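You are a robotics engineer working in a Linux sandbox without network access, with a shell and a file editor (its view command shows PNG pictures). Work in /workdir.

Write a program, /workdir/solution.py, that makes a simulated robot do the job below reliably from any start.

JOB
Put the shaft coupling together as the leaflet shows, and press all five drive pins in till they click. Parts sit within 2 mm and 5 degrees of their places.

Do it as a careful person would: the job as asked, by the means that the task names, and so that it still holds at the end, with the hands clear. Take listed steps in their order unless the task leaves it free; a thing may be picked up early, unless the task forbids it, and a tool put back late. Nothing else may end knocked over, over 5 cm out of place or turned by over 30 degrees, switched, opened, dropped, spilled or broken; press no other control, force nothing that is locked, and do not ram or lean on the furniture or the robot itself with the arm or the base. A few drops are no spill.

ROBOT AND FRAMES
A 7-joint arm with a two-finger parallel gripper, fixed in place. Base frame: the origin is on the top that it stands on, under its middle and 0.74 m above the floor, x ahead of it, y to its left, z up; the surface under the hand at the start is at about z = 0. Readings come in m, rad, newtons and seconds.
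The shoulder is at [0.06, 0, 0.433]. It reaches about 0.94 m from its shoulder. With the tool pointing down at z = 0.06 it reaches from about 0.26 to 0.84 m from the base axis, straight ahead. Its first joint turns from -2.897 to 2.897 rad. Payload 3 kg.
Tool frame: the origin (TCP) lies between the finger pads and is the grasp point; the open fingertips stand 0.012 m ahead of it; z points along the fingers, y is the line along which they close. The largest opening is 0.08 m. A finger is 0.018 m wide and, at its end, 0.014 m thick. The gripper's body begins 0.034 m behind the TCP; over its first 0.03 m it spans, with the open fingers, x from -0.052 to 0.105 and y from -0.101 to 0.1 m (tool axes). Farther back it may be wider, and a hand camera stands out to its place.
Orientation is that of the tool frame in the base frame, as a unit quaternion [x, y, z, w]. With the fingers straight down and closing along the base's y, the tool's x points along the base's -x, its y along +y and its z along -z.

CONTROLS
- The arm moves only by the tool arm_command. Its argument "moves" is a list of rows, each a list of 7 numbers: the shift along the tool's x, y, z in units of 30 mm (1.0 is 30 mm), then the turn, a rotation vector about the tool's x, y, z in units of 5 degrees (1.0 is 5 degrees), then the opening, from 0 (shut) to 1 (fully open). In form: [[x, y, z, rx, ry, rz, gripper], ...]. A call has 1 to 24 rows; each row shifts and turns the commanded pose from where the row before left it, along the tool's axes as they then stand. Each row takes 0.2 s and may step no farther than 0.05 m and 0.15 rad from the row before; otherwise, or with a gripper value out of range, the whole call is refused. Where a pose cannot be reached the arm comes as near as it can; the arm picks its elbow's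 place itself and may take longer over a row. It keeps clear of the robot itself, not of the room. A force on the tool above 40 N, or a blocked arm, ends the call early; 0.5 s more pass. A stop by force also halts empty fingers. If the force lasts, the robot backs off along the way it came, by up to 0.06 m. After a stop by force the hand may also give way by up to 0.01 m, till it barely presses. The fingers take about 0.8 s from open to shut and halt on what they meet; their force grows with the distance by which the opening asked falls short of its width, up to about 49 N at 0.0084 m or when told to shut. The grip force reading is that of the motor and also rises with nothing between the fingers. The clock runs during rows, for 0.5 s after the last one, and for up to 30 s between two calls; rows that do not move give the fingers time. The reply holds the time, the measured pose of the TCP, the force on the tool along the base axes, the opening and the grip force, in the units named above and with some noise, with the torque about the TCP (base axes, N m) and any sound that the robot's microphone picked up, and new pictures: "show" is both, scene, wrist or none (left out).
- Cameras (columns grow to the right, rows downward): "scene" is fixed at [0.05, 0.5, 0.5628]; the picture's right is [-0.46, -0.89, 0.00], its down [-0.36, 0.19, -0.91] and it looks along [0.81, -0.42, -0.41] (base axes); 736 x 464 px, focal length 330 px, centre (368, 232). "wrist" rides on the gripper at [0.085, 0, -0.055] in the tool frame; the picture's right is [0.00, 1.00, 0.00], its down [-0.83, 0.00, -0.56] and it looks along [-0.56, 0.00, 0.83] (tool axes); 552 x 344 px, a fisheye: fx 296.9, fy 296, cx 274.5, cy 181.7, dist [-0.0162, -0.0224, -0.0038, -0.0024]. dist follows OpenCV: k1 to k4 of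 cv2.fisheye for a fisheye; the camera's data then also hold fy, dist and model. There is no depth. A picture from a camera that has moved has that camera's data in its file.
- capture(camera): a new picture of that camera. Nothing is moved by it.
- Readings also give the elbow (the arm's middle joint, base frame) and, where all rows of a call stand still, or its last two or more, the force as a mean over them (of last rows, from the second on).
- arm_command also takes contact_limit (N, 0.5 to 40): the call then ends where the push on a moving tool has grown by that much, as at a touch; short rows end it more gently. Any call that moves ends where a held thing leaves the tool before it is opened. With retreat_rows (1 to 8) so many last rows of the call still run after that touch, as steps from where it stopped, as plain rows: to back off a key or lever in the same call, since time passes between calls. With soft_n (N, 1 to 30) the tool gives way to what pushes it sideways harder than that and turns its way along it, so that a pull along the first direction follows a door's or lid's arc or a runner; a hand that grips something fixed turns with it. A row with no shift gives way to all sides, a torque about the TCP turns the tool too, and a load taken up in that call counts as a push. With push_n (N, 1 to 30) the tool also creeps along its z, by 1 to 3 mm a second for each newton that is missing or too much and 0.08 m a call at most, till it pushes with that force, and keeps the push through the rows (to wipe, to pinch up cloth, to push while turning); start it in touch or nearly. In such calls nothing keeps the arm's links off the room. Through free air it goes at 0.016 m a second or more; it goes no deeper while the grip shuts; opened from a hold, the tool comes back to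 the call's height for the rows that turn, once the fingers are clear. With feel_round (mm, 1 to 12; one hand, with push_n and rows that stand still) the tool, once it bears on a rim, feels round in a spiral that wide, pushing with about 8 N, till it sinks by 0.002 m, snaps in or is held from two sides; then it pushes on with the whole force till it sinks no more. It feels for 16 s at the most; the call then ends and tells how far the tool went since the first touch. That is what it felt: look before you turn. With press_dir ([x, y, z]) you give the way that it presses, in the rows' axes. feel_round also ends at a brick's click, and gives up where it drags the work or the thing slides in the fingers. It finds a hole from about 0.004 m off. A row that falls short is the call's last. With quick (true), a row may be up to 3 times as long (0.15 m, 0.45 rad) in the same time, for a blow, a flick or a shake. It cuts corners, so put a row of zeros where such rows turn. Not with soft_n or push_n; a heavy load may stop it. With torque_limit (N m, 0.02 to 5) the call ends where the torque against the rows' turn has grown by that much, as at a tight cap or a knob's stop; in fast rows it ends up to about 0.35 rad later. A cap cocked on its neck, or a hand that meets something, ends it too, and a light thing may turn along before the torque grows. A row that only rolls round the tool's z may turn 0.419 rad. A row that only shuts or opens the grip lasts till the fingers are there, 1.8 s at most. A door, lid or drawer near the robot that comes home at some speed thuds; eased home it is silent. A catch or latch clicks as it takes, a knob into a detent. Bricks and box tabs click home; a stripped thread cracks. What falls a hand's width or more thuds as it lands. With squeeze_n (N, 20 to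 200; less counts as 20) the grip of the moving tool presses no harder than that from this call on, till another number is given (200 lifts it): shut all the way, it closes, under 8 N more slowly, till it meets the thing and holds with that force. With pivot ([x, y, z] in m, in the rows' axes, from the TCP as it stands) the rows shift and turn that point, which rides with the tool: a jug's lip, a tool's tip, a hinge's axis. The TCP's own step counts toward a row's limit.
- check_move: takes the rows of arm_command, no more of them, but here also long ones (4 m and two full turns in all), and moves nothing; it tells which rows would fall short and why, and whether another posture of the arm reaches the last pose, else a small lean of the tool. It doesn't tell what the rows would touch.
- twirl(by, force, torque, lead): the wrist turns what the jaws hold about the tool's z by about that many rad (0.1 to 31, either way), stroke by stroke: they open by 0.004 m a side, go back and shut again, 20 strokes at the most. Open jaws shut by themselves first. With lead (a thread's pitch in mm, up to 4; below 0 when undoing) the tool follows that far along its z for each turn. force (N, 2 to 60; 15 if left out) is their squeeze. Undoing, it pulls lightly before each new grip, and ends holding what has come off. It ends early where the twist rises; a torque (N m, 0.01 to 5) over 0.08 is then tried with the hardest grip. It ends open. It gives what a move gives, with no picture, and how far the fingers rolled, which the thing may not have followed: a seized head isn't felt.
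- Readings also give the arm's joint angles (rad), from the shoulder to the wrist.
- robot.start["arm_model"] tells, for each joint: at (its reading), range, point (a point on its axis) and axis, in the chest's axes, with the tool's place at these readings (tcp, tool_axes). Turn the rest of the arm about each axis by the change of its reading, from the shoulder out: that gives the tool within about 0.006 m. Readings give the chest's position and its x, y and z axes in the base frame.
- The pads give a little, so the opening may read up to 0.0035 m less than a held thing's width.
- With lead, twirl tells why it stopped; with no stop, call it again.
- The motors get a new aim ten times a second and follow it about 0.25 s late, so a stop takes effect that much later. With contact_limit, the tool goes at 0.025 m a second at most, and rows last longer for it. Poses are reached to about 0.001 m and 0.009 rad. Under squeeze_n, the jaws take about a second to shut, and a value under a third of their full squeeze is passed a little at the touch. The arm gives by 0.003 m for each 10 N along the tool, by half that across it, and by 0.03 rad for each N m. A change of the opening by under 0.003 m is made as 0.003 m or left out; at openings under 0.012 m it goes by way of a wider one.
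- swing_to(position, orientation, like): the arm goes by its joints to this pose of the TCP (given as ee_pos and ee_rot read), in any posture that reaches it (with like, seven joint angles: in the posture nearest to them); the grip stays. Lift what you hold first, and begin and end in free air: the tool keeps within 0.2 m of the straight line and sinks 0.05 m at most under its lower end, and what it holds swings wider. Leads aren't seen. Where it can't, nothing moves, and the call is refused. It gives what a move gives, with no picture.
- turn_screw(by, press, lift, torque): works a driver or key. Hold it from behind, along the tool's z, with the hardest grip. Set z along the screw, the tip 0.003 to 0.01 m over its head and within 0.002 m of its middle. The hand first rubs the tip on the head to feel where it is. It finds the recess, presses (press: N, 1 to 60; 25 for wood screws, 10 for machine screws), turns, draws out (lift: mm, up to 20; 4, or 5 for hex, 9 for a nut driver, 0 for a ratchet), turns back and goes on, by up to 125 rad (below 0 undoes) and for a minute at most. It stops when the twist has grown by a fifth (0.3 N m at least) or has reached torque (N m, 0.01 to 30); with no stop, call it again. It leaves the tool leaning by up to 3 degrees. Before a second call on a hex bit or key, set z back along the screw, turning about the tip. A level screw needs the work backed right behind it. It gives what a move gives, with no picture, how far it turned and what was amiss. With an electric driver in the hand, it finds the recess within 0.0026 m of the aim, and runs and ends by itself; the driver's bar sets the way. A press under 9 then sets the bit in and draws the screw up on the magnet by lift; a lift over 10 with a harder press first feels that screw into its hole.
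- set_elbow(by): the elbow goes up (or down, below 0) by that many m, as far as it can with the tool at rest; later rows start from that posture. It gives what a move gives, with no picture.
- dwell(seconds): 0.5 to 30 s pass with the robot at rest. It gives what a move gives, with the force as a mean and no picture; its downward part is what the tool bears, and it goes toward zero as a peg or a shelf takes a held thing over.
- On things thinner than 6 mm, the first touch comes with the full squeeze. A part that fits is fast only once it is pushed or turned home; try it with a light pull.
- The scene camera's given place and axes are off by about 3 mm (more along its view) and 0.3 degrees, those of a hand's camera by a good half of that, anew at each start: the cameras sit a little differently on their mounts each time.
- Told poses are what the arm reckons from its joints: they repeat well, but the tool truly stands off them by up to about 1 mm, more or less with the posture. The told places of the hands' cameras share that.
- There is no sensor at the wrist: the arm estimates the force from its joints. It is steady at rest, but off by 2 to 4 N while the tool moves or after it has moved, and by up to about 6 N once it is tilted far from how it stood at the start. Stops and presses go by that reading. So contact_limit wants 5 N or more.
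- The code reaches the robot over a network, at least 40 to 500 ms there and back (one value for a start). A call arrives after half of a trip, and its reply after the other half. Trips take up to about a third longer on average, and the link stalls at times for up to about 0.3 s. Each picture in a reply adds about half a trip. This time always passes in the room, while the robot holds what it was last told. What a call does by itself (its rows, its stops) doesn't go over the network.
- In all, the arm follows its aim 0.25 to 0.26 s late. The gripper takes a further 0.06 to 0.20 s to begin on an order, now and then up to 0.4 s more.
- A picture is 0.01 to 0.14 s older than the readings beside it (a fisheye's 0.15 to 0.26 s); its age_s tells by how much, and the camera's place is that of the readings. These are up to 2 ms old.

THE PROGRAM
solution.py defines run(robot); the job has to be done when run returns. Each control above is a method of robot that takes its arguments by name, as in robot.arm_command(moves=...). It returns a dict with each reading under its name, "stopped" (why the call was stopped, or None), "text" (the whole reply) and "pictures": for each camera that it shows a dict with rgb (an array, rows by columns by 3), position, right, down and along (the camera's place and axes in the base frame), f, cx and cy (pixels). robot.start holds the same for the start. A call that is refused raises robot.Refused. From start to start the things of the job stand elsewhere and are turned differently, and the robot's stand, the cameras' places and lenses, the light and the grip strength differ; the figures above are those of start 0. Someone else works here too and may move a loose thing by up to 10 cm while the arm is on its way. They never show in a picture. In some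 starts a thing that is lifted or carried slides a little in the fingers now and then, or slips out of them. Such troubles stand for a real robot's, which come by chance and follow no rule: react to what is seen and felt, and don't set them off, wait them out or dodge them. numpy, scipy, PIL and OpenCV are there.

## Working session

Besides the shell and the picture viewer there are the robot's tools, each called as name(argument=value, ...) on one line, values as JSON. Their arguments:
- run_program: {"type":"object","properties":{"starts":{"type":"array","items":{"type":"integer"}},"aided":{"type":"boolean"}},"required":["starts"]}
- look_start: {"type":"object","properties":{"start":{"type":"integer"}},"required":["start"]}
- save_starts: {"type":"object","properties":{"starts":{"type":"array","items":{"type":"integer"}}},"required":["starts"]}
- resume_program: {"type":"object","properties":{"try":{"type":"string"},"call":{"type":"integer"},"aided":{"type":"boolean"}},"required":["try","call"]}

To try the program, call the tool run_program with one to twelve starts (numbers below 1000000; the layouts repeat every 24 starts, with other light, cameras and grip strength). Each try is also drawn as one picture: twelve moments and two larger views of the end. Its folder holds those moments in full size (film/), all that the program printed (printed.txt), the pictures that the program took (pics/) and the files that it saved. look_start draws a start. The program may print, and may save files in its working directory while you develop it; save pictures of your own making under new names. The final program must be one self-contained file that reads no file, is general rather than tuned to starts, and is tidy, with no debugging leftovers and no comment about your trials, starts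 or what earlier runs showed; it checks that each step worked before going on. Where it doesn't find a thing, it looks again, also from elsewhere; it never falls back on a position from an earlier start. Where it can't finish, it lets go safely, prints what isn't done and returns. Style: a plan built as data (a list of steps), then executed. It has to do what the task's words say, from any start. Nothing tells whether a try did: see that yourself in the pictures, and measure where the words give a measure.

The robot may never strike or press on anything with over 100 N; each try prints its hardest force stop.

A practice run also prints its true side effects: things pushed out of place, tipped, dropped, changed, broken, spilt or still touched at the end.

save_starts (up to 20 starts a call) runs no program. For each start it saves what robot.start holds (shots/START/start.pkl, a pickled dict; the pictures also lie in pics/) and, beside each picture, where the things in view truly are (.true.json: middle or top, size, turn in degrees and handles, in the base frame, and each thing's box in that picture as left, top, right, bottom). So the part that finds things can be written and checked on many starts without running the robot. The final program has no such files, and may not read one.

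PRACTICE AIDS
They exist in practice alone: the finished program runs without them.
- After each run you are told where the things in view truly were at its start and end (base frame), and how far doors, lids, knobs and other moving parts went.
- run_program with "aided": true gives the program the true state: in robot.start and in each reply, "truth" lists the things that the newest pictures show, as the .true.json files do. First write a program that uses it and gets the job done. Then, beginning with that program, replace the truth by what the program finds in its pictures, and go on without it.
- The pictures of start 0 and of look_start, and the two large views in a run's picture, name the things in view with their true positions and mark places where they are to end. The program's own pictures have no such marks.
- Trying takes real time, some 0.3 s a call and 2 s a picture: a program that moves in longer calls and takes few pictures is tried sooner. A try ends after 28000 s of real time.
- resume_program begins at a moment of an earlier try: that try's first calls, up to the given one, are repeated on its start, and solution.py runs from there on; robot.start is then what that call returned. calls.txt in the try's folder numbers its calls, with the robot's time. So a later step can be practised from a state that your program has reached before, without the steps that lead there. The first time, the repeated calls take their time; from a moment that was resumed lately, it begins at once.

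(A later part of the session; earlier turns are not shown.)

```bash
cd /workdir && cat src/50_arm.py src/60_plan.py | head -c 29500
```

```text
# ---------------------------------------------------------------------------------------------
# The arm
# ---------------------------------------------------------------------------------------------

FULL_OPENING = 0.08


def pointing(tilt):
    """The tool pointing down with its camera towards +x, then leaning so that the camera rises by tilt."""
    return turn(0, np.pi) @ turn(1, tilt)


def finger_drop(tilt):
    """How far the lowest corner of a finger is below the TCP."""
    return 0.012 * np.cos(tilt) + 0.009 * np.abs(np.sin(tilt))


def gap(pose, other):
    """Distance and angle between poses."""
    cosine = ((pose[..., :3, :3] * other[..., :3, :3]).sum((-1, -2)) - 1) / 2
    return np.linalg.norm(pose[..., :3, 3] - other[..., :3, 3], axis=-1), np.arccos(np.clip(cosine, -1, 1))


class Kinematics:
    """Forward and inverse kinematics for stacks of postures."""

    def __init__(self, start):
        model, chest, origin = start["arm_model"], np.array(start["chest axes"]), np.array(start["chest position"])
        self.zero, self.limits = np.array(model["at"]), np.array(model["range"])
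        self.points, axes = np.array(model["point"]) @ chest + origin, np.array(model["axis"]) @ chest
        self.axes = axes / np.linalg.norm(axes, axis=1, keepdims=True)
        self.tool = shift(*(np.array(model["tcp"]) @ chest + origin))
        self.tool[:3, :3] = Rotation.from_matrix((np.array(model["tool_axes"]) @ chest).T).as_matrix()

    def forward(self, joints):
        """Tool poses, and for each joint a point on its axis and the axis."""
        turned, moved = np.tile(np.eye(3), (len(joints), 1, 1)), np.zeros((len(joints), 3))
        points, axes = [], []
        for point, axis, angle in zip(self.points, self.axes, (joints - self.zero).T):
            points.append(turned @ point + moved)
            axes.append(turned @ axis)
            cross, angle = np.cross(np.eye(3), axis), angle[:, None, None]
            turned = turned @ (np.eye(3) + np.sin(angle) * cross + (1 - np.cos(angle)) * (cross @ cross))
            moved = points[-1] - turned @ point
        motion = shift(*moved.T)
        motion[:, :3, :3] = turned
        return motion @ self.tool, np.stack(points, 1), np.stack(axes, 1)

    def slack(self, joints):
        return np.minimum(joints - self.limits[:, 0], self.limits[:, 1] - joints)

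    def solve(self, goals, joints, relax=0):
        """Postures near the given ones that reach the goals, and whether they do.

        For the first relax rounds the elbow is drawn upright and the joints away from their limits.
        """
        for index in range(relax + 10):
            tools, points, axes = self.forward(joints)
            spin = Rotation.from_matrix(goals[:, :3, :3] @ np.swapaxes(tools[:, :3, :3], 1, 2)).as_rotvec()
            error = np.hstack([goals[:, :3, 3] - tools[:, :3, 3], 0.3 * spin])
            columns = np.concatenate([np.cross(axes, tools[:, None, :3, 3] - points), 0.3 * axes], -1)
            jacobian, wish = np.swapaxes(columns, 1, 2), np.zeros_like(joints)
            if index < relax:
                wish = np.sign(self.limits.mean(1) - joints) * np.maximum(0.45 - self.slack(joints), 0)
                wish[:, 2] -= 0.4 * joints[:, 2]
            rest = error[..., None] - jacobian @ wish[..., None]
            step = wish + (columns @ np.linalg.solve(jacobian @ columns + 3e-4 * np.eye(6), rest))[..., 0]
            step *= 0.4 / np.maximum(np.abs(step).max(1, keepdims=True), 0.4)
            joints = np.clip(joints + step, self.limits[:, 0] + 0.12, self.limits[:, 1] - 0.12)
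        return joints, np.linalg.norm(error, axis=1) < 5e-4

    def guesses(self, goals):
        """A few postures per goal to start solving from, which differ in the roll of the forearm."""
        joints = np.tile([0.0, 0.4, 0.0, 1.9, 0.0, 0.9, 0.0], (len(goals), 5, 1))
        joints[..., 0] = heading(goals[:, :3, 3] - 0.2 * goals[:, :3, 2] - self.points[0])[:, None]
        joints[..., 4] = [0.0, -1.1, 1.1, -2.2, 2.2]
        joints, goals = joints.reshape(-1, 7), np.repeat(goals, 5, 0)
        left = inverse(self.forward(joints)[0]) @ goals
        roll, middle = np.arctan2(left[:, 1, 0] - left[:, 0, 1], left[:, 0, 0] + left[:, 1, 1]), self.limits[6].mean()
        joints[:, 6] = middle + wrap(roll * np.sign(self.axes[6] @ self.tool[:3, 2]) - middle)
        return joints, goals


class Arm:
    """The robot's controls, in terms of tool poses."""

    def __init__(self, robot):
        self.robot, self.reading = robot, robot.start
        self.jaws, self.clicks = min(self.opening / FULL_OPENING, 1.0), 0

    @property
    def tool(self):
        pose = shift(*self.reading["ee_pos"])
        pose[:3, :3] = Rotation.from_quat(self.reading["ee_rot"]).as_matrix()
        return pose

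    @property
    def joints(self):
        return np.array(self.reading["joint angles"])

    @property
    def opening(self):
        return self.reading["opening"]

    def call(self, control, **arguments):
        """Use a control; returns why it stopped early, if it did."""
        try:
            self.reading = getattr(self.robot, control)(**arguments)
        except self.robot.Refused as refusal:
            raise Refusal(f"{control} was refused: {refusal}") from None
        self.clicks += any("heard" in line and "snap" in line for line in self.reading["text"].splitlines())
        return self.reading["stopped"]

    def rows(self, goal, stride):
        """Rows along the straight line from the measured pose to the goal."""
        change = inverse(self.tool) @ goal
        spin = Rotation.from_matrix(change[:3, :3]).as_rotvec()
        count = int(max(np.linalg.norm(change[:3, 3]) / stride, np.linalg.norm(spin) / 0.1)) + 1
        steps = Rotation.from_rotvec(-np.outer(np.arange(count), spin) / count).apply(change[:3, 3] / count)
        return [[*(step / 0.03).tolist(), *(spin / count / (5 * DEG)).tolist(), self.jaws] for step in steps]

    def move(self, goal, stride=0.015, **options):
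        """Go straight to the goal; returns why it stopped early, if it did."""
        rows = self.rows(goal, stride)
        for first in range(0, len(rows), 24):
            if self.call("arm_command", moves=rows[first:first + 24], **options):
                break
        return self.reading["stopped"]

    def glide(self, goal, **options):
        """Go straight to the goal through what should be free air."""
        if self.move(goal, **options):
            raise Setback(f"the arm was stopped: {self.reading['stopped']}")

    def swing(self, goal, joints):
        position, orientation = goal[:3, 3].tolist(), Rotation.from_matrix(goal[:3, :3]).as_quat().tolist()
        if self.call("swing_to", position=position, orientation=orientation, like=joints.tolist()):
            raise Setback(f"the arm was stopped: {self.reading['stopped']}")

    def rest(self, rows=1, **options):
        self.call("arm_command", moves=[[0.0] * 6 + [self.jaws]] * rows, **options)

    def sink(self, depth):
        """Aim lower than before, which pushes harder on what is in the way; returns the push, None after a stop."""
        row = [*(-self.tool[2, :3] * depth / 2 / 0.03).tolist(), 0.0, 0.0, 0.0, self.jaws]
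        stopped = self.call("arm_command", moves=[row] * 2 + [[0.0] * 6 + [self.jaws]] * 2)
        return None if stopped else self.reading["ft_force"][2]

    def set_jaws(self, opening):
        if abs(opening - self.jaws * FULL_OPENING) > 0.001:
            self.jaws = opening / FULL_OPENING
            self.rest(3)

    def picture(self):
        self.rest(show="wrist")
        return self.reading["pictures"]["wrist"]


# ---------------------------------------------------------------------------------------------
# The map of the bench, and the room that the arm has on it
# ---------------------------------------------------------------------------------------------

def spheres(centres, radius):
    centres = np.reshape(centres, (-1, 3))
    return np.column_stack([centres, np.full(len(centres), radius)])


def finger_spheres(opening):
    finger = np.vstack([lattice([-0.009, 0, 0.009], [0.0, 0.007, 0.014], [0.012, 0.001]),
                        lattice([-0.011, 0.011], [0.002, 0.014, 0.026], [-0.011, -0.024])]) + [0, opening / 2, 0]
    return spheres(np.vstack([finger, finger * [1, -1, 1]]), 0.0015)


HAND_SPHERES = np.vstack([
    spheres(lattice([-0.009, 0.009], np.linspace(-0.091, 0.091, 13), [-0.043]), 0.012),     # the gripper's body
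    spheres(lattice([0], np.linspace(-0.080, 0.080, 9), [-0.064]), 0.027),
    spheres(lattice([0], np.linspace(-0.076, 0.076, 7), [-0.088]), 0.032),
    spheres(lattice([-0.043], [-0.008, 0.008], [-0.049, -0.067]), 0.0145),                  # the box on its back
    spheres([[0.040, 0, -0.084], [0.060, 0, -0.074]], 0.014), spheres([0.090, 0, -0.060], 0.023),   # the camera
    spheres(lattice([0], [-0.058, 0.058], [-0.128]), 0.045), spheres([0, 0, -0.125], 0.052),        # the wrist
    spheres(lattice([0], [0], [-0.17, -0.22]), 0.06)])
ROBOT_BODY = [(shift(), STAND),
              (shift(0.06), Shape(drums=[(0.085, 0.1, 0.3, None), (0.13, 0.3, 0.5, None)])),
              (shift(-0.16, 0.19), Shape(drums=[(0.03, 0.0, 0.7, None)]))]


def overhang(*excesses):
    """Signed distance to a block, from the amounts by which points exceed it in perpendicular directions."""
    return np.sqrt(sum(np.maximum(e, 0) ** 2 for e in excesses)) + np.minimum(np.maximum.reduce(excesses), 0)


def distance_to(shape, points):
    x, y, z = np.moveaxis(points, -1, 0)
    aside = np.hypot(x, y)
    parts = [overhang(aside - radius, np.maximum(z0 - z, z - z1)) for radius, z0, z1, _ in shape.drums]
    parts += [overhang(*np.moveaxis(np.maximum(low - points, points - high), -1, 0)) for low, high in shape.boxes]
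    return np.minimum.reduce(parts)


def distance_to_leaflet(points):
    x, y, z = np.moveaxis(points, -1, 0)
    front, back = np.arctan2(LEAFLET_RUN, LEAFLET_HEIGHT), np.arctan2(LEAFLET_DEPTH - LEAFLET_RUN, LEAFLET_HEIGHT)
    section = np.maximum.reduce([z * np.sin(front) - x * np.cos(front), z - LEAFLET_HEIGHT,
                                 z * np.sin(back) + (x - LEAFLET_DEPTH) * np.cos(back)])
    return overhang(section, np.abs(y) - LEAFLET_HALF_WIDTH) - 0.003


@dataclass
class Bench:
    """What is known to be on the bench."""
    things: list = field(default_factory=list)
    leaflet: np.ndarray = None      # its pose
    posts: np.ndarray = field(default_factory=lambda: np.zeros((0, 3)))     # stand-ins for anything else
    inland: np.ndarray = None       # map of the distance from the bench's edge

    def all(self, kind):
        return [thing for thing in self.things if thing.kind == kind]

    def but(self, thing):
        return [other for other in self.things if other is not thing]

    def plus(self, thing):
        """The bench as it would be with one more thing."""
        return replace(self, things=self.things + [thing])

    def riders(self, thing):
        """The thing and all that it carries."""
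        return [thing] + [rider for other in self.things if other.host is thing for rider in self.riders(other)]

    def relocate(self, thing, pose):
        """Note a thing's new pose; what it rests on and what it carries have moved with it."""
        motion = pose @ inverse(thing.pose)
        while thing.host is not None:
            thing = thing.host
        for rider in self.riders(thing):
            rider.pose = motion @ rider.pose

    def distance(self, points, skip=None):
        """From each point to the nearest thing other than the bench top; exact up to 0.15."""
        flat = points.reshape(-1, 3)
        nearest = np.full(len(flat), 0.15)
        for pose, shape in ROBOT_BODY:
            nearest = np.minimum(nearest, distance_to(shape, flat - pose[:3, 3]))
        if self.leaflet is not None:
            nearest = np.minimum(nearest, distance_to_leaflet(apply(inverse(self.leaflet), flat)))
        for thing in self.but(skip):
            near = np.abs(flat - thing.middle).max(1) < (0.29 if thing.kind == "block" else 0.21)
            local = apply(inverse(thing.pose), flat[near])
            nearest[near] = np.minimum(nearest[near], distance_to(thing.shape, local))
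        for x, y, height in self.posts:
            near = (np.abs(flat[:, 0] - x) < 0.16) & (np.abs(flat[:, 1] - y) < 0.16)
            aside = np.hypot(flat[near, 0] - x, flat[near, 1] - y)
            nearest[near] = np.minimum(nearest[near], overhang(aside - 0.015, flat[near, 2] - height))
        return nearest.reshape(points.shape[:-1])

    def room(self, tools, body, skip=None):
        """For each tool pose, how far a body of spheres that rides on it stays off things and off the bench top."""
        centres = apply(tools, body[..., :3])
        return (self.distance(centres, skip) - body[..., 3]).min(-1), (centres[..., 2] - body[..., 3]).min(-1)

    def free_spots(self, near, count):
        """Roomy places (x, y) in easy reach, those near the given point first."""
        places = np.vstack([ring(radius, 0.01, 72, centre=(0.06, 0)) for radius in np.arange(0.40, 0.67, 0.04)])
        places = places[(map_lookup(self.inland, places[:, :2]) > 0.10) & (np.abs(heading(places) - 0.4) < 1.4)]
        room = self.distance(places)
        merit = np.where(room > 0.05, np.minimum(room, 0.13) - 0.08 * np.linalg.norm(places - near, axis=1), -np.inf)
        chosen = []
        while len(chosen) < count and merit.max(initial=-np.inf) > -np.inf:
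            chosen.append(places[merit.argmax()])
            merit[np.linalg.norm(places - chosen[-1], axis=1) < 0.09] = -np.inf
        return [place[:2] for place in chosen]


# ---------------------------------------------------------------------------------------------
# Planning grips, postures and ways
# ---------------------------------------------------------------------------------------------

@dataclass
class Handling:
    count: int
    width: float        # between the pads
    finger_z: float     # lowest point of the fingers above a standing part's origin
    grip_z: float       # where along its axis a lying part is gripped
    aside: float = 0.0  # how far the held part is kept to the side so that the camera sees past it


HANDLING = {"bush": Handling(5, 0.022, 0.011, 0.022), "plug": Handling(1, 0.028, 0.025, 0.040),
            "alloy": Handling(1, 0.046, 0.021, 0.0, aside=0.05), "pin": Handling(5, 0.018, 0.030, 0.0375)}
FREE_LIFT = 0.014   # straight up from the bench or the mouth of a hole
HUB_LIFT = 0.032    # the same beside the alloy half's hub
HOVER = 0.045       # and from there back along the tool
SKIM = 0.0018       # between the fingers and the bench, when they grip low
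DRAG = 0.05         # how far a thing is dragged to get it into the open
PIN_LOOSE, PIN_HOME = 0.0020, -0.0195    # height of a pin's tip in the alloy half's frame
TILTS = np.array([0, 15, -15, 30, -25, 45]) * DEG
RARE_TILTS = np.array([7, -7, 20, -20, 25, -30, 37]) * DEG
PLAYS = [(0.0, 0.010), (0.7, 0.005), (0.8, 0.020)]     # cost, and by how much the open jaws are wider than the thing
SPINS = turn(2, np.arange(0, 360, 10) * DEG)


@dataclass(eq=False)
class Slot:
    """A place for a part: a hole or spigot of a host, or a spot on the bench."""
    local: np.ndarray   # the part's pose there, in the host's frame
    host: Thing = None
    hole: int = None
    depth: float = 0.0  # the way from the mouth to the seat
    lift: float = FREE_LIFT     # and from the mouth straight up, till the part is clear of the host

    @property
    def pose(self):
        return self.local if self.host is None else self.host.pose @ self.local

    @property
    def lying(self):
        return self.local[2, 2] < 0.7


@dataclass
class Stance:
    """A tool pose to work at, reached by way of a hovering pose and one straight above it."""
    work: np.ndarray
    lift: float
    joints: np.ndarray  # when hovering
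    cost: float
    index: int          # among the poses that were rated

    @property
    def hover(self):
        return hovering(self.work, self.lift)


@dataclass
class Grip:
    pose: np.ndarray    # of the tool, in the thing's frame
    width: float        # of the thing between the pads
    play: float = 0.010  # by which the open jaws are wider than that

    @property
    def opening(self):
        return self.width + self.play


@dataclass
class Transfer:
    thing: Thing
    grip: Grip
    pick: Stance
    slot: Slot
    spin: np.ndarray    # of the thing about its axis, in the slot
    place: Stance
    cost: float


def hovering(work, lift, aside=0.0):
    return shift(z=lift) @ work @ shift(-aside, 0, -HOVER)


def entry(slot, grip):
    """How far the part can be led into the slot before the fingers come too near to the host."""
    return np.clip(apply(grip.pose, finger_spheres(0.02)[:, :3])[:, 2].min() - 0.0025, 0.0, slot.depth)


def release_pose(slot, spin, grip):
    return shift(z=slot.depth - entry(slot, grip)) @ slot.pose @ spin @ grip.pose


def load_spheres(thing, grip):
    return spheres(apply(inverse(grip.pose), thing.shape.skin()), 0.002)


def lying_grip(thing, station, yaw, tilt, aside=0.0, roll=0.0):
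    """The tool's pose in a lying thing's frame, over a station on its axis, with the fingers just off the bench."""
    x, y = (thing.pose[i, 3] + station * thing.pose[i, 2] for i in (0, 1))
    height = thing.floor + SKIM + finger_drop(tilt) + 0.024 * np.abs(roll)
    return inverse(thing.pose) @ spot(x, y, thing.yaw + yaw, height) @ shift(aside) @ turn(0, roll) @ pointing(tilt)


def standing_grips(thing):
    """Grips with which the thing can be stood up, as (cost, grip)."""
    handling = HANDLING[thing.kind]
    if thing.lying:
        return [(cost, Grip(lying_grip(thing, handling.grip_z, np.pi, tilt * DEG), handling.width))
                for cost, tilt in ((0.0, 45), (0.5, 35))]
    holds = [(0.0, 0.0, TILTS), (2.0, 0.0, RARE_TILTS), (2.8, 0.003, np.append(TILTS, RARE_TILTS))]
    return [(cost + lean_cost(tilt),
             Grip(shift(z=handling.finger_z + higher + finger_drop(tilt)) @ pointing(tilt), handling.width))
            for cost, higher, tilts in holds for tilt in tilts]


def shifting_holds(thing):
    """Families of grips that only take a lying thing out of a tight corner, as (width, costs, tool poses).

    They go across the thing or onto its ends; where they are askew, the closing jaws turn it straight.
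    """
    def either_way(values):
        return np.union1d(values, np.negative(values))

    shape, handling = thing.shape, HANDLING[thing.kind]
    across = [(0.0, handling.width, [min(handling.grip_z, shape.length - 0.005)], 0.0, [0.0], [0, 8])]
    if thing.kind == "pin":
        across.append((0.3, 2 * shape.drums[0][0], [0.019, 0.008], 0.0, [0.0], [0, 8]))
    ends = [(0.4, shape.length, [shape.length / 2], np.pi / 2, [0.0, 0.004, 0.0075], [0])] * (thing.kind != "plug")
    for holds, extra, skews, tilt_step in ((across + ends, 0.0, [0, 12], 7.5), (ends, 1.2, [0, 6, 12], 2.5),
                                           (across, 1.2, [6, 20, 30, 40], 7.5)):
        for cost, width, stations, yaw, asides, rolls in holds:
            station, aside, roll, skew, flip, tilt = np.array(list(product(
                stations, either_way(asides), either_way(rolls) * DEG, either_way(skews) * DEG, (0.0, np.pi),
                np.arange(-22.5, 46, tilt_step) * DEG))).T
            yield (width, cost + extra + lean_cost(tilt) + 50 * np.abs(aside) + 5 * np.abs(roll) + 3 * np.abs(skew),
                   lying_grip(thing, station, yaw + flip + skew, tilt, aside, roll))


def lean_cost(tilt):
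    return np.maximum(1.2 * tilt, -1.8 * tilt)


class Planner:
    def __init__(self, bench, arm):
        self.bench, self.arm, self.kinematics = bench, arm, Kinematics(arm.robot.start)
        self.barred = []    # tool poses that the robot turned out not to reach
        self.refused = []   # swings that it wouldn't make, as pairs of postures

    def forearm_room(self, joints):
        _, points, axes = self.kinematics.forward(joints)
        wrist, elbow = points[:, 5], points[:, 3]
        along = [wrist + share * (elbow - wrist) for share in np.linspace(0, 1, 5)]
        centres = np.stack([centre + side * 0.045 * axes[:, 5] for centre in along for side in (-1, 1)], 1)
        return np.minimum(self.bench.distance(centres), centres[..., 2]).min(1) - 0.07

    def postures(self, works, hovers):
        """The best posture at each hovering pose from which the work pose is in reach, and its cost."""
        guesses, goals = self.kinematics.guesses(works)
        low, reached = self.kinematics.solve(goals, guesses, relax=24)
        high, cost = low.copy(), np.full(len(low), np.inf)
        if reached.any():
            high[reached], followed = self.kinematics.solve(np.repeat(hovers, 5, 0)[reached], low[reached])
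            both = np.stack([low[reached], high[reached]])
            room = self.forearm_room(both.reshape(-1, 7)).reshape(2, -1).min(0)
            strain = (3 * np.maximum(0.45 - self.kinematics.slack(both), 0).sum(-1) + 0.7 * np.abs(both[..., 2])
                      + 0.2 * np.abs(both[..., 4]) + 3 * np.maximum(1.0 - both[..., 3], 0)).max(0)
            smooth = followed & (np.abs(both[0] - both[1]).max(1) < 0.7) & (both[..., 3].min(0) > 0.45)
            cost[reached] = np.where(smooth & (room > 0), strain + ramp(room, 0.04, 0.0), np.inf)
        best = cost.reshape(-1, 5).argmin(1) + 5 * np.arange(len(works))
        return high[best], cost[best]

    def stances(self, works, lift, opening, skip=None, load=None, aside=0.0, extra=0.0):
        """Those of the work poses that can be reached without touching anything, the best first."""
        lifted = shift(z=lift) @ works
        fingers = self.bench.room(np.stack([works, lifted]), finger_spheres(opening), skip)[0].min(0)
        clear = fingers > -0.001
        for pose in self.barred:
            distance, angle = gap(works, pose)
            clear &= (distance > 0.01) | (angle > 12 * DEG)
        kept = np.flatnonzero(clear)
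        cost = (extra + 1.5 * ramp(fingers, 0.007, -0.001) ** 2)[kept]
        path = np.stack([works, lifted, hovering(works, lift)] + [hovering(works, lift, aside)] * (aside > 0))[:, kept]
        hand, height = (room.min(0) for room in self.bench.room(path, HAND_SPHERES, skip))
        cost += 1.5 * ramp(hand, 0.03, 0.0) + 4 * ramp(hand, 0.003, -0.003)
        cost[(hand < -0.003) | (height < 0.002)] = np.inf
        if load is not None:
            slant = np.concatenate([np.linspace(path[1], end, 8) for end in path[2:]])
            room = self.bench.room(slant, load, skip)[0]
            cost[room.min(0) < np.clip(room[0] - 0.001, -0.003, 0.002)] = np.inf
        ranked = np.argsort(cost)[:min((cost < np.inf).sum(), 720)]
        for first in range(0, len(ranked), 120):
            batch = ranked[first:first + 120]
            joints, strain = self.postures(path[0, batch], path[2, batch])
            stances = [Stance(works[index], lift, posture, total, index)
                       for index, posture, total in zip(kept[batch], joints, cost[batch] + strain) if total < np.inf]
            if stances:
                return sorted(stances, key=lambda stance: stance.cost)
        return []

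    def shifting_grips(self, thing):
        """The few best grips for taking a lying thing to another spot, as (cost, grip)."""
        rated = []
        for (width, costs, poses), (extra, play) in product(shifting_holds(thing), PLAYS):
            if not rated or min(option[0] for option in rated) > extra + costs.min() + 0.4:
                straddles = distance_to(thing.shape, apply(poses, finger_spheres(width + play)[:, :3])).min(1) > 0.0005
                costs, poses = costs[straddles] + extra, poses[straddles]
                stances = self.stances(thing.pose @ poses, FREE_LIFT, width + play, thing, extra=costs)
                rated += [(s.cost, costs[s.index], Grip(poses[s.index], width, play)) for s in stances[:3]]
        return [option[1:] for option in sorted(rated, key=lambda option: option[0])[:3]]

    def picks(self, thing, grip):
        """Stances for taking the thing with this grip, from any side if it stands."""
        works = thing.pose @ (SPINS[:1] if thing.lying else SPINS) @ grip.pose
        lift = thing.slot.depth + thing.slot.lift if thing.slot else FREE_LIFT
        return self.stances(works, lift, grip.opening, thing, load_spheres(thing, grip))

    def awkwardness(self, thing):
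        """The least cost of lifting the thing from where it is."""
        def least(grips):
            return min((style + pick.cost for style, grip in grips for pick in self.picks(thing, grip)), default=np.inf)

        plain = least(standing_grips(thing))
        return min(plain, least(self.shifting_grips(thing))) if thing.lying and plain > 3.0 else plain

    def drag(self, thing):
        """How to drag a thing out from under or beside another: (stance in the open, pose to grip at, opening)."""
        skin, rated = apply(thing.pose, thing.shape.skin()), []
        tilt, short = np.array(list(product(np.array([45, 30, 15]) * DEG, (0.0, 0.005, 0.010)))).T
        for frame in spot(*thing.middle[:2], np.arange(0, 360, 10) * DEG, thing.floor):
            opening = min(2 * np.abs(apply(inverse(frame), skin)[:, 1]).max() + 0.008, FULL_OPENING)
            back = short + np.linspace(0, DRAG, 5)[:, None]
            way = frame @ shift(-back, 0, SKIM + finger_drop(tilt)) @ pointing(tilt)
            room = self.bench.room(way, np.vstack([finger_spheres(opening), HAND_SPHERES]), thing)[0].min(0)
            freed = self.bench.distance(skin - DRAG * frame[:3, 0], thing).min()
            if freed > 0.005 and room.max() > 0:
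                costs = 60 * short + 20 * opening + 2 * ramp(room, 0.005, 0.0) + 2 * ramp(freed, 0.04, 0.0)
                stances = self.stances(way[-1], FREE_LIFT, opening, thing, extra=np.where(room > 0, costs, np.inf))
                rated += [(stance, way[0, stance.index], opening) for stance in stances[:1]]
        if not rated:
            raise Setback(f"no way to get hold of the {thing.kind}")
        return min(rated, key=lambda option: option[0].cost)

    def places(self, thing, grip, slots):
        """Stances for setting the thing, so gripped, into slots of one kind, as (stance, slot, spin)."""
        if not slots:
            return []
        options, way_in = list(product(slots, SPINS[:1] if slots[0].lying else SPINS)), entry(slots[0], grip)
        works = shift(z=slots[0].depth - way_in) @ np.array([slot.pose @ spin for slot, spin in options]) @ grip.pose
        stances = self.stances(works, way_in + slots[0].lift, grip.opening, thing, load_spheres(thing, grip),
                               HANDLING[thing.kind].aside if slots[0].host else 0.0)
        return [(stance, *options[stance.index]) for stance in stances]

    def transfer(self, things, slots):
        """The best way to take one of the things straight to one of the slots, or None."""
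        best, known = None, {}
        grips = [(style, thing, grip) for thing in things if slots
                 for style, grip in (self.shifting_grips(thing) if slots[0].lying else standing_grips(thing))]
        for style, thing, grip in sorted(grips, key=lambda option: option[0]):
            picks = self.picks(thing, grip) if best is None or style + 0.5 < best.cost else []
            key = np.round(grip.pose, 3).tobytes()
            if picks and key not in known:
                known[key] = self.places(thing, grip, slots)[:48]
            for pick, (place, slot, spin) in product(picks, known.get(key, [])):
                if thing.kind == "alloy" and slot.host and place.index != pick.index:
                    continue    # keyed: it has to arrive turned as the slot is
                cost = (style + pick.cost + place.cost + 0.03 * np.abs(pick.joints - self.arm.joints).sum()
                        + 0.08 * np.abs(place.joints - pick.joints).sum())
                if best is None or cost < best.cost:
                    side = SPINS[pick.index]
                    best = Transfer(thing, replace(grip, pose=side @ grip.pose), pick, slot, spin @ inverse(side),
                                    place, cost)
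        return best

    def bench_slots(self, thing, rest):
        """Free spots on the bench for the thing, in this pose of rest."""
        yaws = np.arange(12 if rest[2, 2] < 0.99 else 1) * 30 * DEG
        spots = [spot(x, y, yaw) for x, y in self.bench.free_spots(thing.middle, 5) for yaw in yaws]
        poses = np.reshape(spots, (-1, 4, 4)) @ rest
        roomy = self.bench.distance(apply(poses, thing.shape.skin()), thing).min(-1) > 0.025
        return [Slot(pose) for pose in poses[roomy]]

    def stopovers(self, thing, lying):
        """Spots on the bench from which the thing is easy to take on."""
        slots = self.bench_slots(thing, laid_down(thing.kind) if lying else np.eye(4))
        if lying and slots:
            grip = standing_grips(Thing(thing.kind, slots[0].pose))[0][1]
            picks = self.stances(np.array([slot.pose for slot in slots]) @ grip.pose, FREE_LIFT, grip.opening, thing)
            return [slots[pick.index] for pick in picks if pick.cost < picks[0].cost + 0.6]
        return slots

    def next_transfer(self, things, goals, halfway=()):
        """Straight to a goal if that can be done with ease; else to a bette
```

```bash
cd /workdir && cat src/50_arm.py src/60_plan.py | tail -c +29501
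```

```text
r place to go on from."""
        options = [(0.0, self.transfer(things, goals))]

        def best():
            rated = [(extra + option.cost, option) for extra, option in options if option is not None]
            return min(rated, key=lambda pair: pair[0], default=(np.inf, None))

        if best()[0] > 3.0:
            options.append((2.0, self.transfer([thing for thing in things if thing.lying], list(halfway))))
        for thing, lying in product(things, (False, True)):
            cost, option = best()
            wanted = thing.lying if lying else thing.kind != "pin"
            if wanted and cost > 3.5 and (option is None or option.pick.cost > 1.2):
                options.append((2.5, self.transfer([thing], self.stopovers(thing, lying))))
        return best()[1]

    def way_is_clear(self, start, end, load, skip, margin):
        """Whether a swing keeps the margin; near ends that have less room than that, it has to gain room."""
        if any(np.abs(swing - [start, end]).max() < 0.1 for swing in self.refused):
            return False
        joints = np.linspace(start, end, int(np.abs(end - start).max() / 0.04) + 3)
        tools = self.kinematics.forward(joints)[0]
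        body = np.vstack([finger_spheres(self.arm.opening), HAND_SPHERES] + ([] if load is None else [load]))
        room = np.minimum.reduce([*self.bench.room(tools, body, skip), self.forearm_room(joints)])
        gone = np.append(0, np.cumsum(gap(tools[1:], tools[:-1])[0]))
        near_ends = np.minimum(room[0] + 0.1 * gone, room[-1] + 0.1 * (gone[-1] - gone)) - 0.003
        return bool((room >= np.minimum(near_ends, margin)).all())

    def way(self, end, load=None, skip=None):
        """Postures that lead from the present one to the end, as low as the things on the bench allow."""
        def raised(joints, margin):
            tool = self.kinematics.forward(joints[None])[0][0]
            outward = np.append(tool[:2, 3] - self.kinematics.points[0, :2], 0)
            inward = outward * np.clip(0.52 / np.linalg.norm(outward) - 1, -0.2, 0.8)
            offsets = np.array([rise * UP + pull * inward for rise in (0.06, 0.13, 0.21, 0.30) for pull in (0, 1)])
            vias, reached = self.kinematics.solve(shift(*offsets.T) @ tool, np.tile(joints, (len(offsets), 1)), 6)
            costs = np.linalg.norm(offsets, axis=1) + np.where(reached, 0.1, 0.5)
            return [(0.0, [])] + [(cost, [via]) for cost, via in zip(costs, vias)
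                                  if self.way_is_clear(joints, via, load, skip, margin)]

        start = self.arm.joints
        for margin in (0.025, 0.012, 0.003):
            if self.way_is_clear(start, end, load, skip, margin):
                return [end]
            pairs = product(raised(start, margin), raised(end, margin))
            for (_, out), (_, back) in sorted(pairs, key=lambda pair: pair[0][0] + pair[1][0])[1:]:
                if self.way_is_clear((out or [start])[0], (back or [end])[0], load, skip, margin):
                    return out + back + [end]
        raise Impasse("no clear way there")
```

```bash
cd /workdir && sed -n 1,300p src/70_job.py
```

```text
# ---------------------------------------------------------------------------------------------
# The job
# ---------------------------------------------------------------------------------------------

SURVEY_HEIGHT = 0.33
SURVEY_ROUNDS = [   # azimuth (degrees), reach and lean (degrees); the second round only if something is missing
    [(-40, 0.62, 24), (0, 0.62, 24), (40, 0.62, 24), (80, 0.62, 24), (90, 0.32, 34), (30, 0.32, 34), (-30, 0.32, 34)],
    [(-85, 0.40, 24), (-70, 0.66, 10), (-20, 0.68, 5), (20, 0.68, 5), (60, 0.68, 5), (110, 0.66, 10), (125, 0.42, 24)],
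]
LOOKS = [   # for close views: cost, distance from the TCP to the thing, lean (degrees)
    (0.0, 0.085, 0), (0.6, 0.085, 17), (1.2, 0.085, 34), (0.5, 0.085, -15),
    (2.0, 0.125, 0), (2.4, 0.125, 25), (2.8, 0.125, 45), (3.2, 0.125, -30),
]
PROBES = [  # sideways offsets to try, per look at the hole
    np.vstack([np.zeros((1, 3)), ring(0.0014, 0, 4)]),
    np.vstack([np.zeros((1, 3)), ring(0.0020, 0, 4, 45 * DEG), ring(0.0030, 0, 4)]),
]
TOUCH_N, INSERT_N, NUDGE_N, PRESS_N = 12, 10, 18, 37
FOUND, LIKELY, CERTAIN = 0.4, 0.6, 0.8  # shares of a thing's outline that show where they are expected
TOPPLING = shift(z=0.004) @ turn(1, 40 * DEG)   # how to let go of an upright pin so that it ends lying


class Job:
    def __init__(self, robot):
        self.arm, self.bench = Arm(robot), Bench()
        self.planner = Planner(self.bench, self.arm)
        self.wood, self.mount_error = None, np.zeros(6)
        self.steel = None
        self.held = self.grip = None
        self.pressed = []
        self.surveys, self.shots = 0, []

    @property
    def top(self):
        """The upper half of what is assembled so far."""
        return next((alloy for alloy in self.bench.all("alloy") if alloy.slot), self.steel)

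    # --- Getting about -----------------------------------------------------------------------

    def swing_along(self, start, end, longest):
        """Swing in stretches short enough to stay on the way that was checked, and shorter if the robot refuses."""
        stops = np.linspace(start, end, int(np.abs(end - start).max() / longest) + 2)
        for before, joints in zip(stops, stops[1:]):
            try:
                self.arm.swing(self.planner.kinematics.forward(joints[None])[0][0], joints)
            except Refusal:
                if longest < 0.5:
                    raise
                self.swing_along(before, joints, min(np.abs(joints - before).max() / 2.5, 0.4))

    def travel(self, end):
        load = None if self.held is None else load_spheres(self.held, self.grip)
        for _ in range(4):
            with suppress(Refusal):
                for via in self.planner.way(end, load, self.held):
                    self.swing_along(self.arm.joints, via, 1.1)
                return
            self.planner.refused.append(np.array([self.arm.joints, via]))
        raise Impasse("the robot finds no way there")

    def hover(self, stance):
        try:
            self.travel(stance.joints)
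        except Impasse:
            self.planner.barred.append(stance.work)
            raise
        self.require_reached(stance, stance.hover, 0.006)

    def require_reached(self, stance, pose, tolerance):
        distance, angle = gap(self.arm.tool, pose)
        if distance > tolerance or angle > 4 * DEG:
            self.planner.barred.append(stance.work)
            raise Setback(f"the arm stays {distance * 1000:.0f} mm short of a pose")

    def lower(self, pose, heights):
        """Come down on a pose in stages, each of which corrects the sideways error of the one before."""
        for height in heights:
            self.arm.glide(shift(z=height) @ pose, contact_limit=TOUCH_N)

    def withdraw(self, lift):
        start = self.arm.tool
        self.arm.glide(shift(z=lift) @ start, stride=0.008)
        self.arm.glide(hovering(start, lift))

    # --- Looking -----------------------------------------------------------------------------

    def view(self):
        picture = self.arm.picture()
        if self.held is not None:
            self.held.pose = self.arm.tool @ inverse(self.grip.pose)
        return View(picture, self.arm.tool, self.arm.opening, self.wood, self.mount_error)

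    def survey(self):
        """Map the bench from high up, each time from slightly different places."""
        self.arm.set_jaws(FULL_OPENING)
        if not self.surveys:
            self.arm.glide(shift(z=max(SURVEY_HEIGHT + 0.01 - self.arm.tool[2, 3], 0)) @ self.arm.tool)
        swerve, thorough, self.shots = (0, 12, -12)[self.surveys % 3], self.surveys % 3 == 2, []
        self.surveys += 1
        for stations in SURVEY_ROUNDS:
            for azimuth, reach, lean in stations:
                tool = (shift(0.06) @ turn(2, (azimuth + swerve) * DEG) @ spot(reach, 0, np.pi, SURVEY_HEIGHT)
                        @ pointing(lean * DEG))[None]
                joints, cost = self.planner.postures(tool, tool)
                if cost[0] < np.inf:
                    with suppress(Impasse):
                        self.travel(joints[0])
                        self.shots.append((self.arm.picture(), self.arm.tool, self.arm.opening))
            if not self.shots:
                raise Setback("no way up to look over the bench")
            self.wood = wood_colour([shot[0] for shot in self.shots])
            self.read_map()
            if self.steel and not thorough and not any(map(self.missing, HANDLING)):
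                return
        if self.steel is None:
            raise Setback("the steel half isn't in sight")

    def missing(self, kind):
        return (HANDLING[kind].count if kind in HANDLING else 1) - len(self.bench.all(kind))

    def overview(self):
        return Search([View(*shot, self.wood, self.mount_error) for shot in self.shots])

    def read_map(self):
        """Find everything anew in the pictures of the last survey, except what sits in the coupling."""
        bench, search = self.bench, self.overview()
        bench.inland = bench_map(search)
        bench.things = bench.riders(self.steel) if self.steel else []

        def find(pattern, most=1):
            return search.find(pattern, most, lambda at: map_lookup(bench.inland, at) > 0.02)

        bench.leaflet = next(iter(find(PATTERNS["leaflet"])), None)
        for pose in find(PATTERNS["alloy"].raised(COLLAR_TOP) if bench.all("alloy") else PATTERNS["steel"]):
            if self.steel is None:
                self.steel = Thing("steel", shift(*pose[:2, 3]))
                bench.things.append(self.steel)
            moved = (pose - self.steel.pose)[:2, 3]
            if np.linalg.norm(moved) > 0.007:
                bench.relocate(self.steel, shift(*moved) @ self.steel.pose)
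        for thing in bench.things:
            search.blank(apply(thing.pose, thing.shape.skin()), 2)
        for name in ("alloy", "block", "plug", "bush", "pin", "lying plug", "lying bush"):
            kind = PATTERNS[name].kind
            bench.things += [Thing(kind, pose) for pose in find(PATTERNS[name], self.missing(kind))]
        bench.posts = np.zeros((0, 3))
        posts = clutter(search, bench.inland)
        bench.posts = posts[bench.distance(posts * [1, 1, 0] + 0.03 * UP) > 0.012]

    def search_on_top_of(self, stand, kind):
        """Look for parts of a kind that have landed on the coupling or the block."""
        level, search = stand.pose[2, 3] + stand.shape.holes[-1][2], self.overview()
        for thing in self.bench.all(kind):
            search.blank(apply(thing.pose, thing.shape.skin()))

        def over_stand(places):
            below = np.column_stack([places, np.full(len(places), level - 0.005)])
            return distance_to(stand.shape, apply(inverse(stand.pose), below)) < 0

        for pattern in PATTERNS.values():
            if pattern.kind == kind:
                poses = search.find(pattern.raised(level), self.missing(kind), over_stand)
                self.bench.things += [Thing(kind, pose, floor=level) for pose in poses]

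    def look_down_on(self, thing, count):
        """Close views of a thing from as many different sides."""
        self.arm.set_jaws(FULL_OPENING)
        height = max(rider.pose[2, 3] + rider.shape.length for rider in self.bench.riders(thing))
        top = shift(*thing.pose[:2, 3], height)
        rated = []
        for cost, back, tilt in LOOKS:
            works = top @ SPINS @ pointing(tilt * DEG) @ shift(z=HOVER - back)
            sight = apply(works @ shift(z=-HOVER), np.linspace([0.085, 0, -0.055], [0.02, 0, back - 0.035], 6))
            stances = self.planner.stances(works[self.bench.distance(sight).min(1) > 0.02], 0.0, FULL_OPENING)
            rated += [(stance.cost + cost, stance) for stance in stances]
        if not rated:
            raise Setback(f"no way to look at the {thing.kind}")
        views = []

        def rating(option):
            apart = min((gap(option[1].hover, view.tool)[1] for view in views), default=0.0)
            return option[0] - 2 * min(apart, 1.9) + 0.03 * np.abs(option[1].joints - self.arm.joints).sum()

        for _ in range(count):
            self.hover(min(rated, key=rating)[1])
            views.append(self.view())
        return views

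    def best_fit(self, thing, views, guesses, reach, twist):
        """The best (pose, support) from guesses that may be shifted by reach and turned by twist."""
        def refined(trial):
            spin = twist * (trial.lying or trial.kind in ("steel", "alloy", "block"))
            sink, lean = (0.003, 8 * DEG) if thing.floor else (0.0005, 0.0)
            return fit(trial, views, self.bench.but(thing), [reach / 2, reach / 2, sink, lean, lean, spin / 2],
                       search=[reach, reach, 0, 0, 0, spin])

        return max((refined(replace(thing, pose=guess)) for guess in guesses), key=lambda result: result[1])

    def fit_level(self, thing, views, reach, twist, guess=None):
        """The pose of a thing that rests as before, but may be shifted by reach and turned by twist."""
        pose, support = self.best_fit(thing, views, [thing.pose if guess is None else guess], reach, twist)
        if support < FOUND:
            raise Setback(f"the {thing.kind} isn't where it was")
        return pose

    def fit_half(self, half, views):
        """The pose of a coupling half whose turn isn't known, to a fifth of a turn."""
        return self.fit_level(half, views, 0.012, 8 * DEG, half.pose @ turn(2, bolt_circle_turn(half, views)))

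    def turn_to_keyway(self, half, views):
        angle = keyway(half, views)
        if angle is None:
            raise Setback(f"the keyway of the {half.kind} half doesn't show clearly")
        half.pose = half.pose @ turn(2, angle)

    def study_steel(self):
        """Measure the steel half from three sides, which also tells how the camera sits on its mount."""
        steel = self.steel
        views = self.look_down_on(steel, 3)
        steel.pose = self.fit_half(steel, views[:1])
        seen_at = np.concatenate([self.fit_level(steel, [view], 0.012, 3 * DEG)[:2, 3] for view in views])
        rows = np.vstack([np.hstack([np.eye(2), -view.tool[:2, :2]]) for view in views])
        x, y, *error = np.linalg.solve(rows.T @ rows + np.diag([0, 0, 0.05, 0.05]), rows.T @ seen_at)
        steel.pose = spot(x, y, steel.yaw)
        self.mount_error[:2] += error
        for view in views:
            view.remount(self.mount_error)
        steel.pose, support = fit(steel, views, self.bench.but(steel), [0.005, 0.005, 0, 0, 0, 2 * DEG],
                                  mount_error=self.mount_error)
        if support < FOUND:
            self.mount_error[:] = 0
            raise Setback("the pictures of the steel half don't agree")
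        self.turn_to_keyway(steel, views)
        self.read_map()

    def spot_anew(self, thing, view):
        """Where a thing's colours show on the bench near its last known place; else that place."""
        search = Search([view])
        for other in self.bench.but(thing):
            search.blank(apply(other.pose, other.shape.skin()))
        name = "lying " + thing.kind if thing.lying and thing.kind != "pin" else thing.kind
        finds = search.find(PATTERNS[name], 2, lambda at: np.linalg.norm(at - thing.middle[:2], axis=1) < 0.12)
        pose = min(finds, key=lambda pose: gap(pose, thing.pose)[0], default=thing.pose)
        return pose if thing.lying else spot(*pose[:2, 3], thing.yaw)

    def fit_loose(self, thing, view):
        """The pose of a loose thing, which may have been moved or rest in another way than was thought."""
        spotted = thing if thing.floor else replace(thing, pose=self.spot_anew(thing, view))
        guesses = [spotted.pose, thing.pose]
        if thing.lying:     # a half hidden part may have been found end for end
            guesses.append(nudge(spotted.pose, np.append(np.zeros(3), np.pi * UP), spotted.middle))
        pose, support = self.best_fit(thing, [view], guesses, 0.006, 8 * DEG)
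        if support < CERTAIN:
            other = self.best_fit(thing, [view], guesses + spotted.rests(), 0.012, 10 * DEG)
            if other[1] > max(support + 0.1, LIKELY):
                pose, support = other
        if support < (LIKELY if thing.floor else FOUND):
            raise Setback(f"the {thing.kind} isn't where it was")
        if thing.kind == "bush" and pose[:3, 2] @ (thing.pose[:3, 2] + 5 * UP) < 0:
            return pose @ shift(z=thing.shape.length) @ turn(0, np.pi)     # its ends are alike
        return pose

    def fit_seated(self, thing, view, needs=FOUND):
        """The pose of a thing that should be in its slot, where it may lean or stand proud."""
        lean = {"pin": 4, "alloy": 1}.get(thing.kind, 2) * DEG
        twist = 3 * DEG * (thing.kind == "alloy")
        pose, support = fit(thing, [view], self.bench.but(thing), [0.001, 0.001, 0.003, lean, lean, twist],
                            search=[0.002, 0.002, 0.008, 0, 0, twist])
        if support < needs or not shows_top(replace(thing, pose=pose), view):
            raise Setback(f"the {thing.kind} doesn't show in its place")
        return pose

    def locate(self, thing, view):
        thing.pose = self.fit_seated(thing, view) if thing.slot else self.fit_loose(thing, view)

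    def measure_grip(self, view):
        """Allow for how the held part really sits between the pads, in case it has slid."""
        thing, axes = self.held, view.tool[:3, :3]
        lean, twist = (2 if thing.kind == "pin" else 0.7) * DEG, 2 * DEG * (thing.kind == "alloy")
        steady = fit(thing, [view], [], [0.0007, 0.0008, 0.001, 0, lean, twist], axes, search=[0, 0.002, 0, 0, 0, 0])
        slid = fit(thing, [view], [], [0.003, 0.0008, 0.004, 0, 5 * DEG, twist], axes,
                   search=[0.008, 0.002, 0.008, 0, 15 * DEG, twist])
        thing.pose, support = slid if slid[1] > steady[1] + 0.25 else steady
        if support < FOUND:
            raise Setback(f"the {thing.kind} doesn't show between the fingers")
        self.grip.pose = inverse(thing.pose) @ view.tool

    # --- Handling ----------------------------------------------------------------------------

    def holding(self):
        return -0.004 < self.arm.opening - self.grip.width < 0.003

    def require_held(self):
        if not self.holding():
            raise Setback(f"the {self.held.kind} isn't between the fingers")

    def pick(self, transfer):
        """Pick the thing up; False if things turn out to lie otherwise, which calls for a new plan."""
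```

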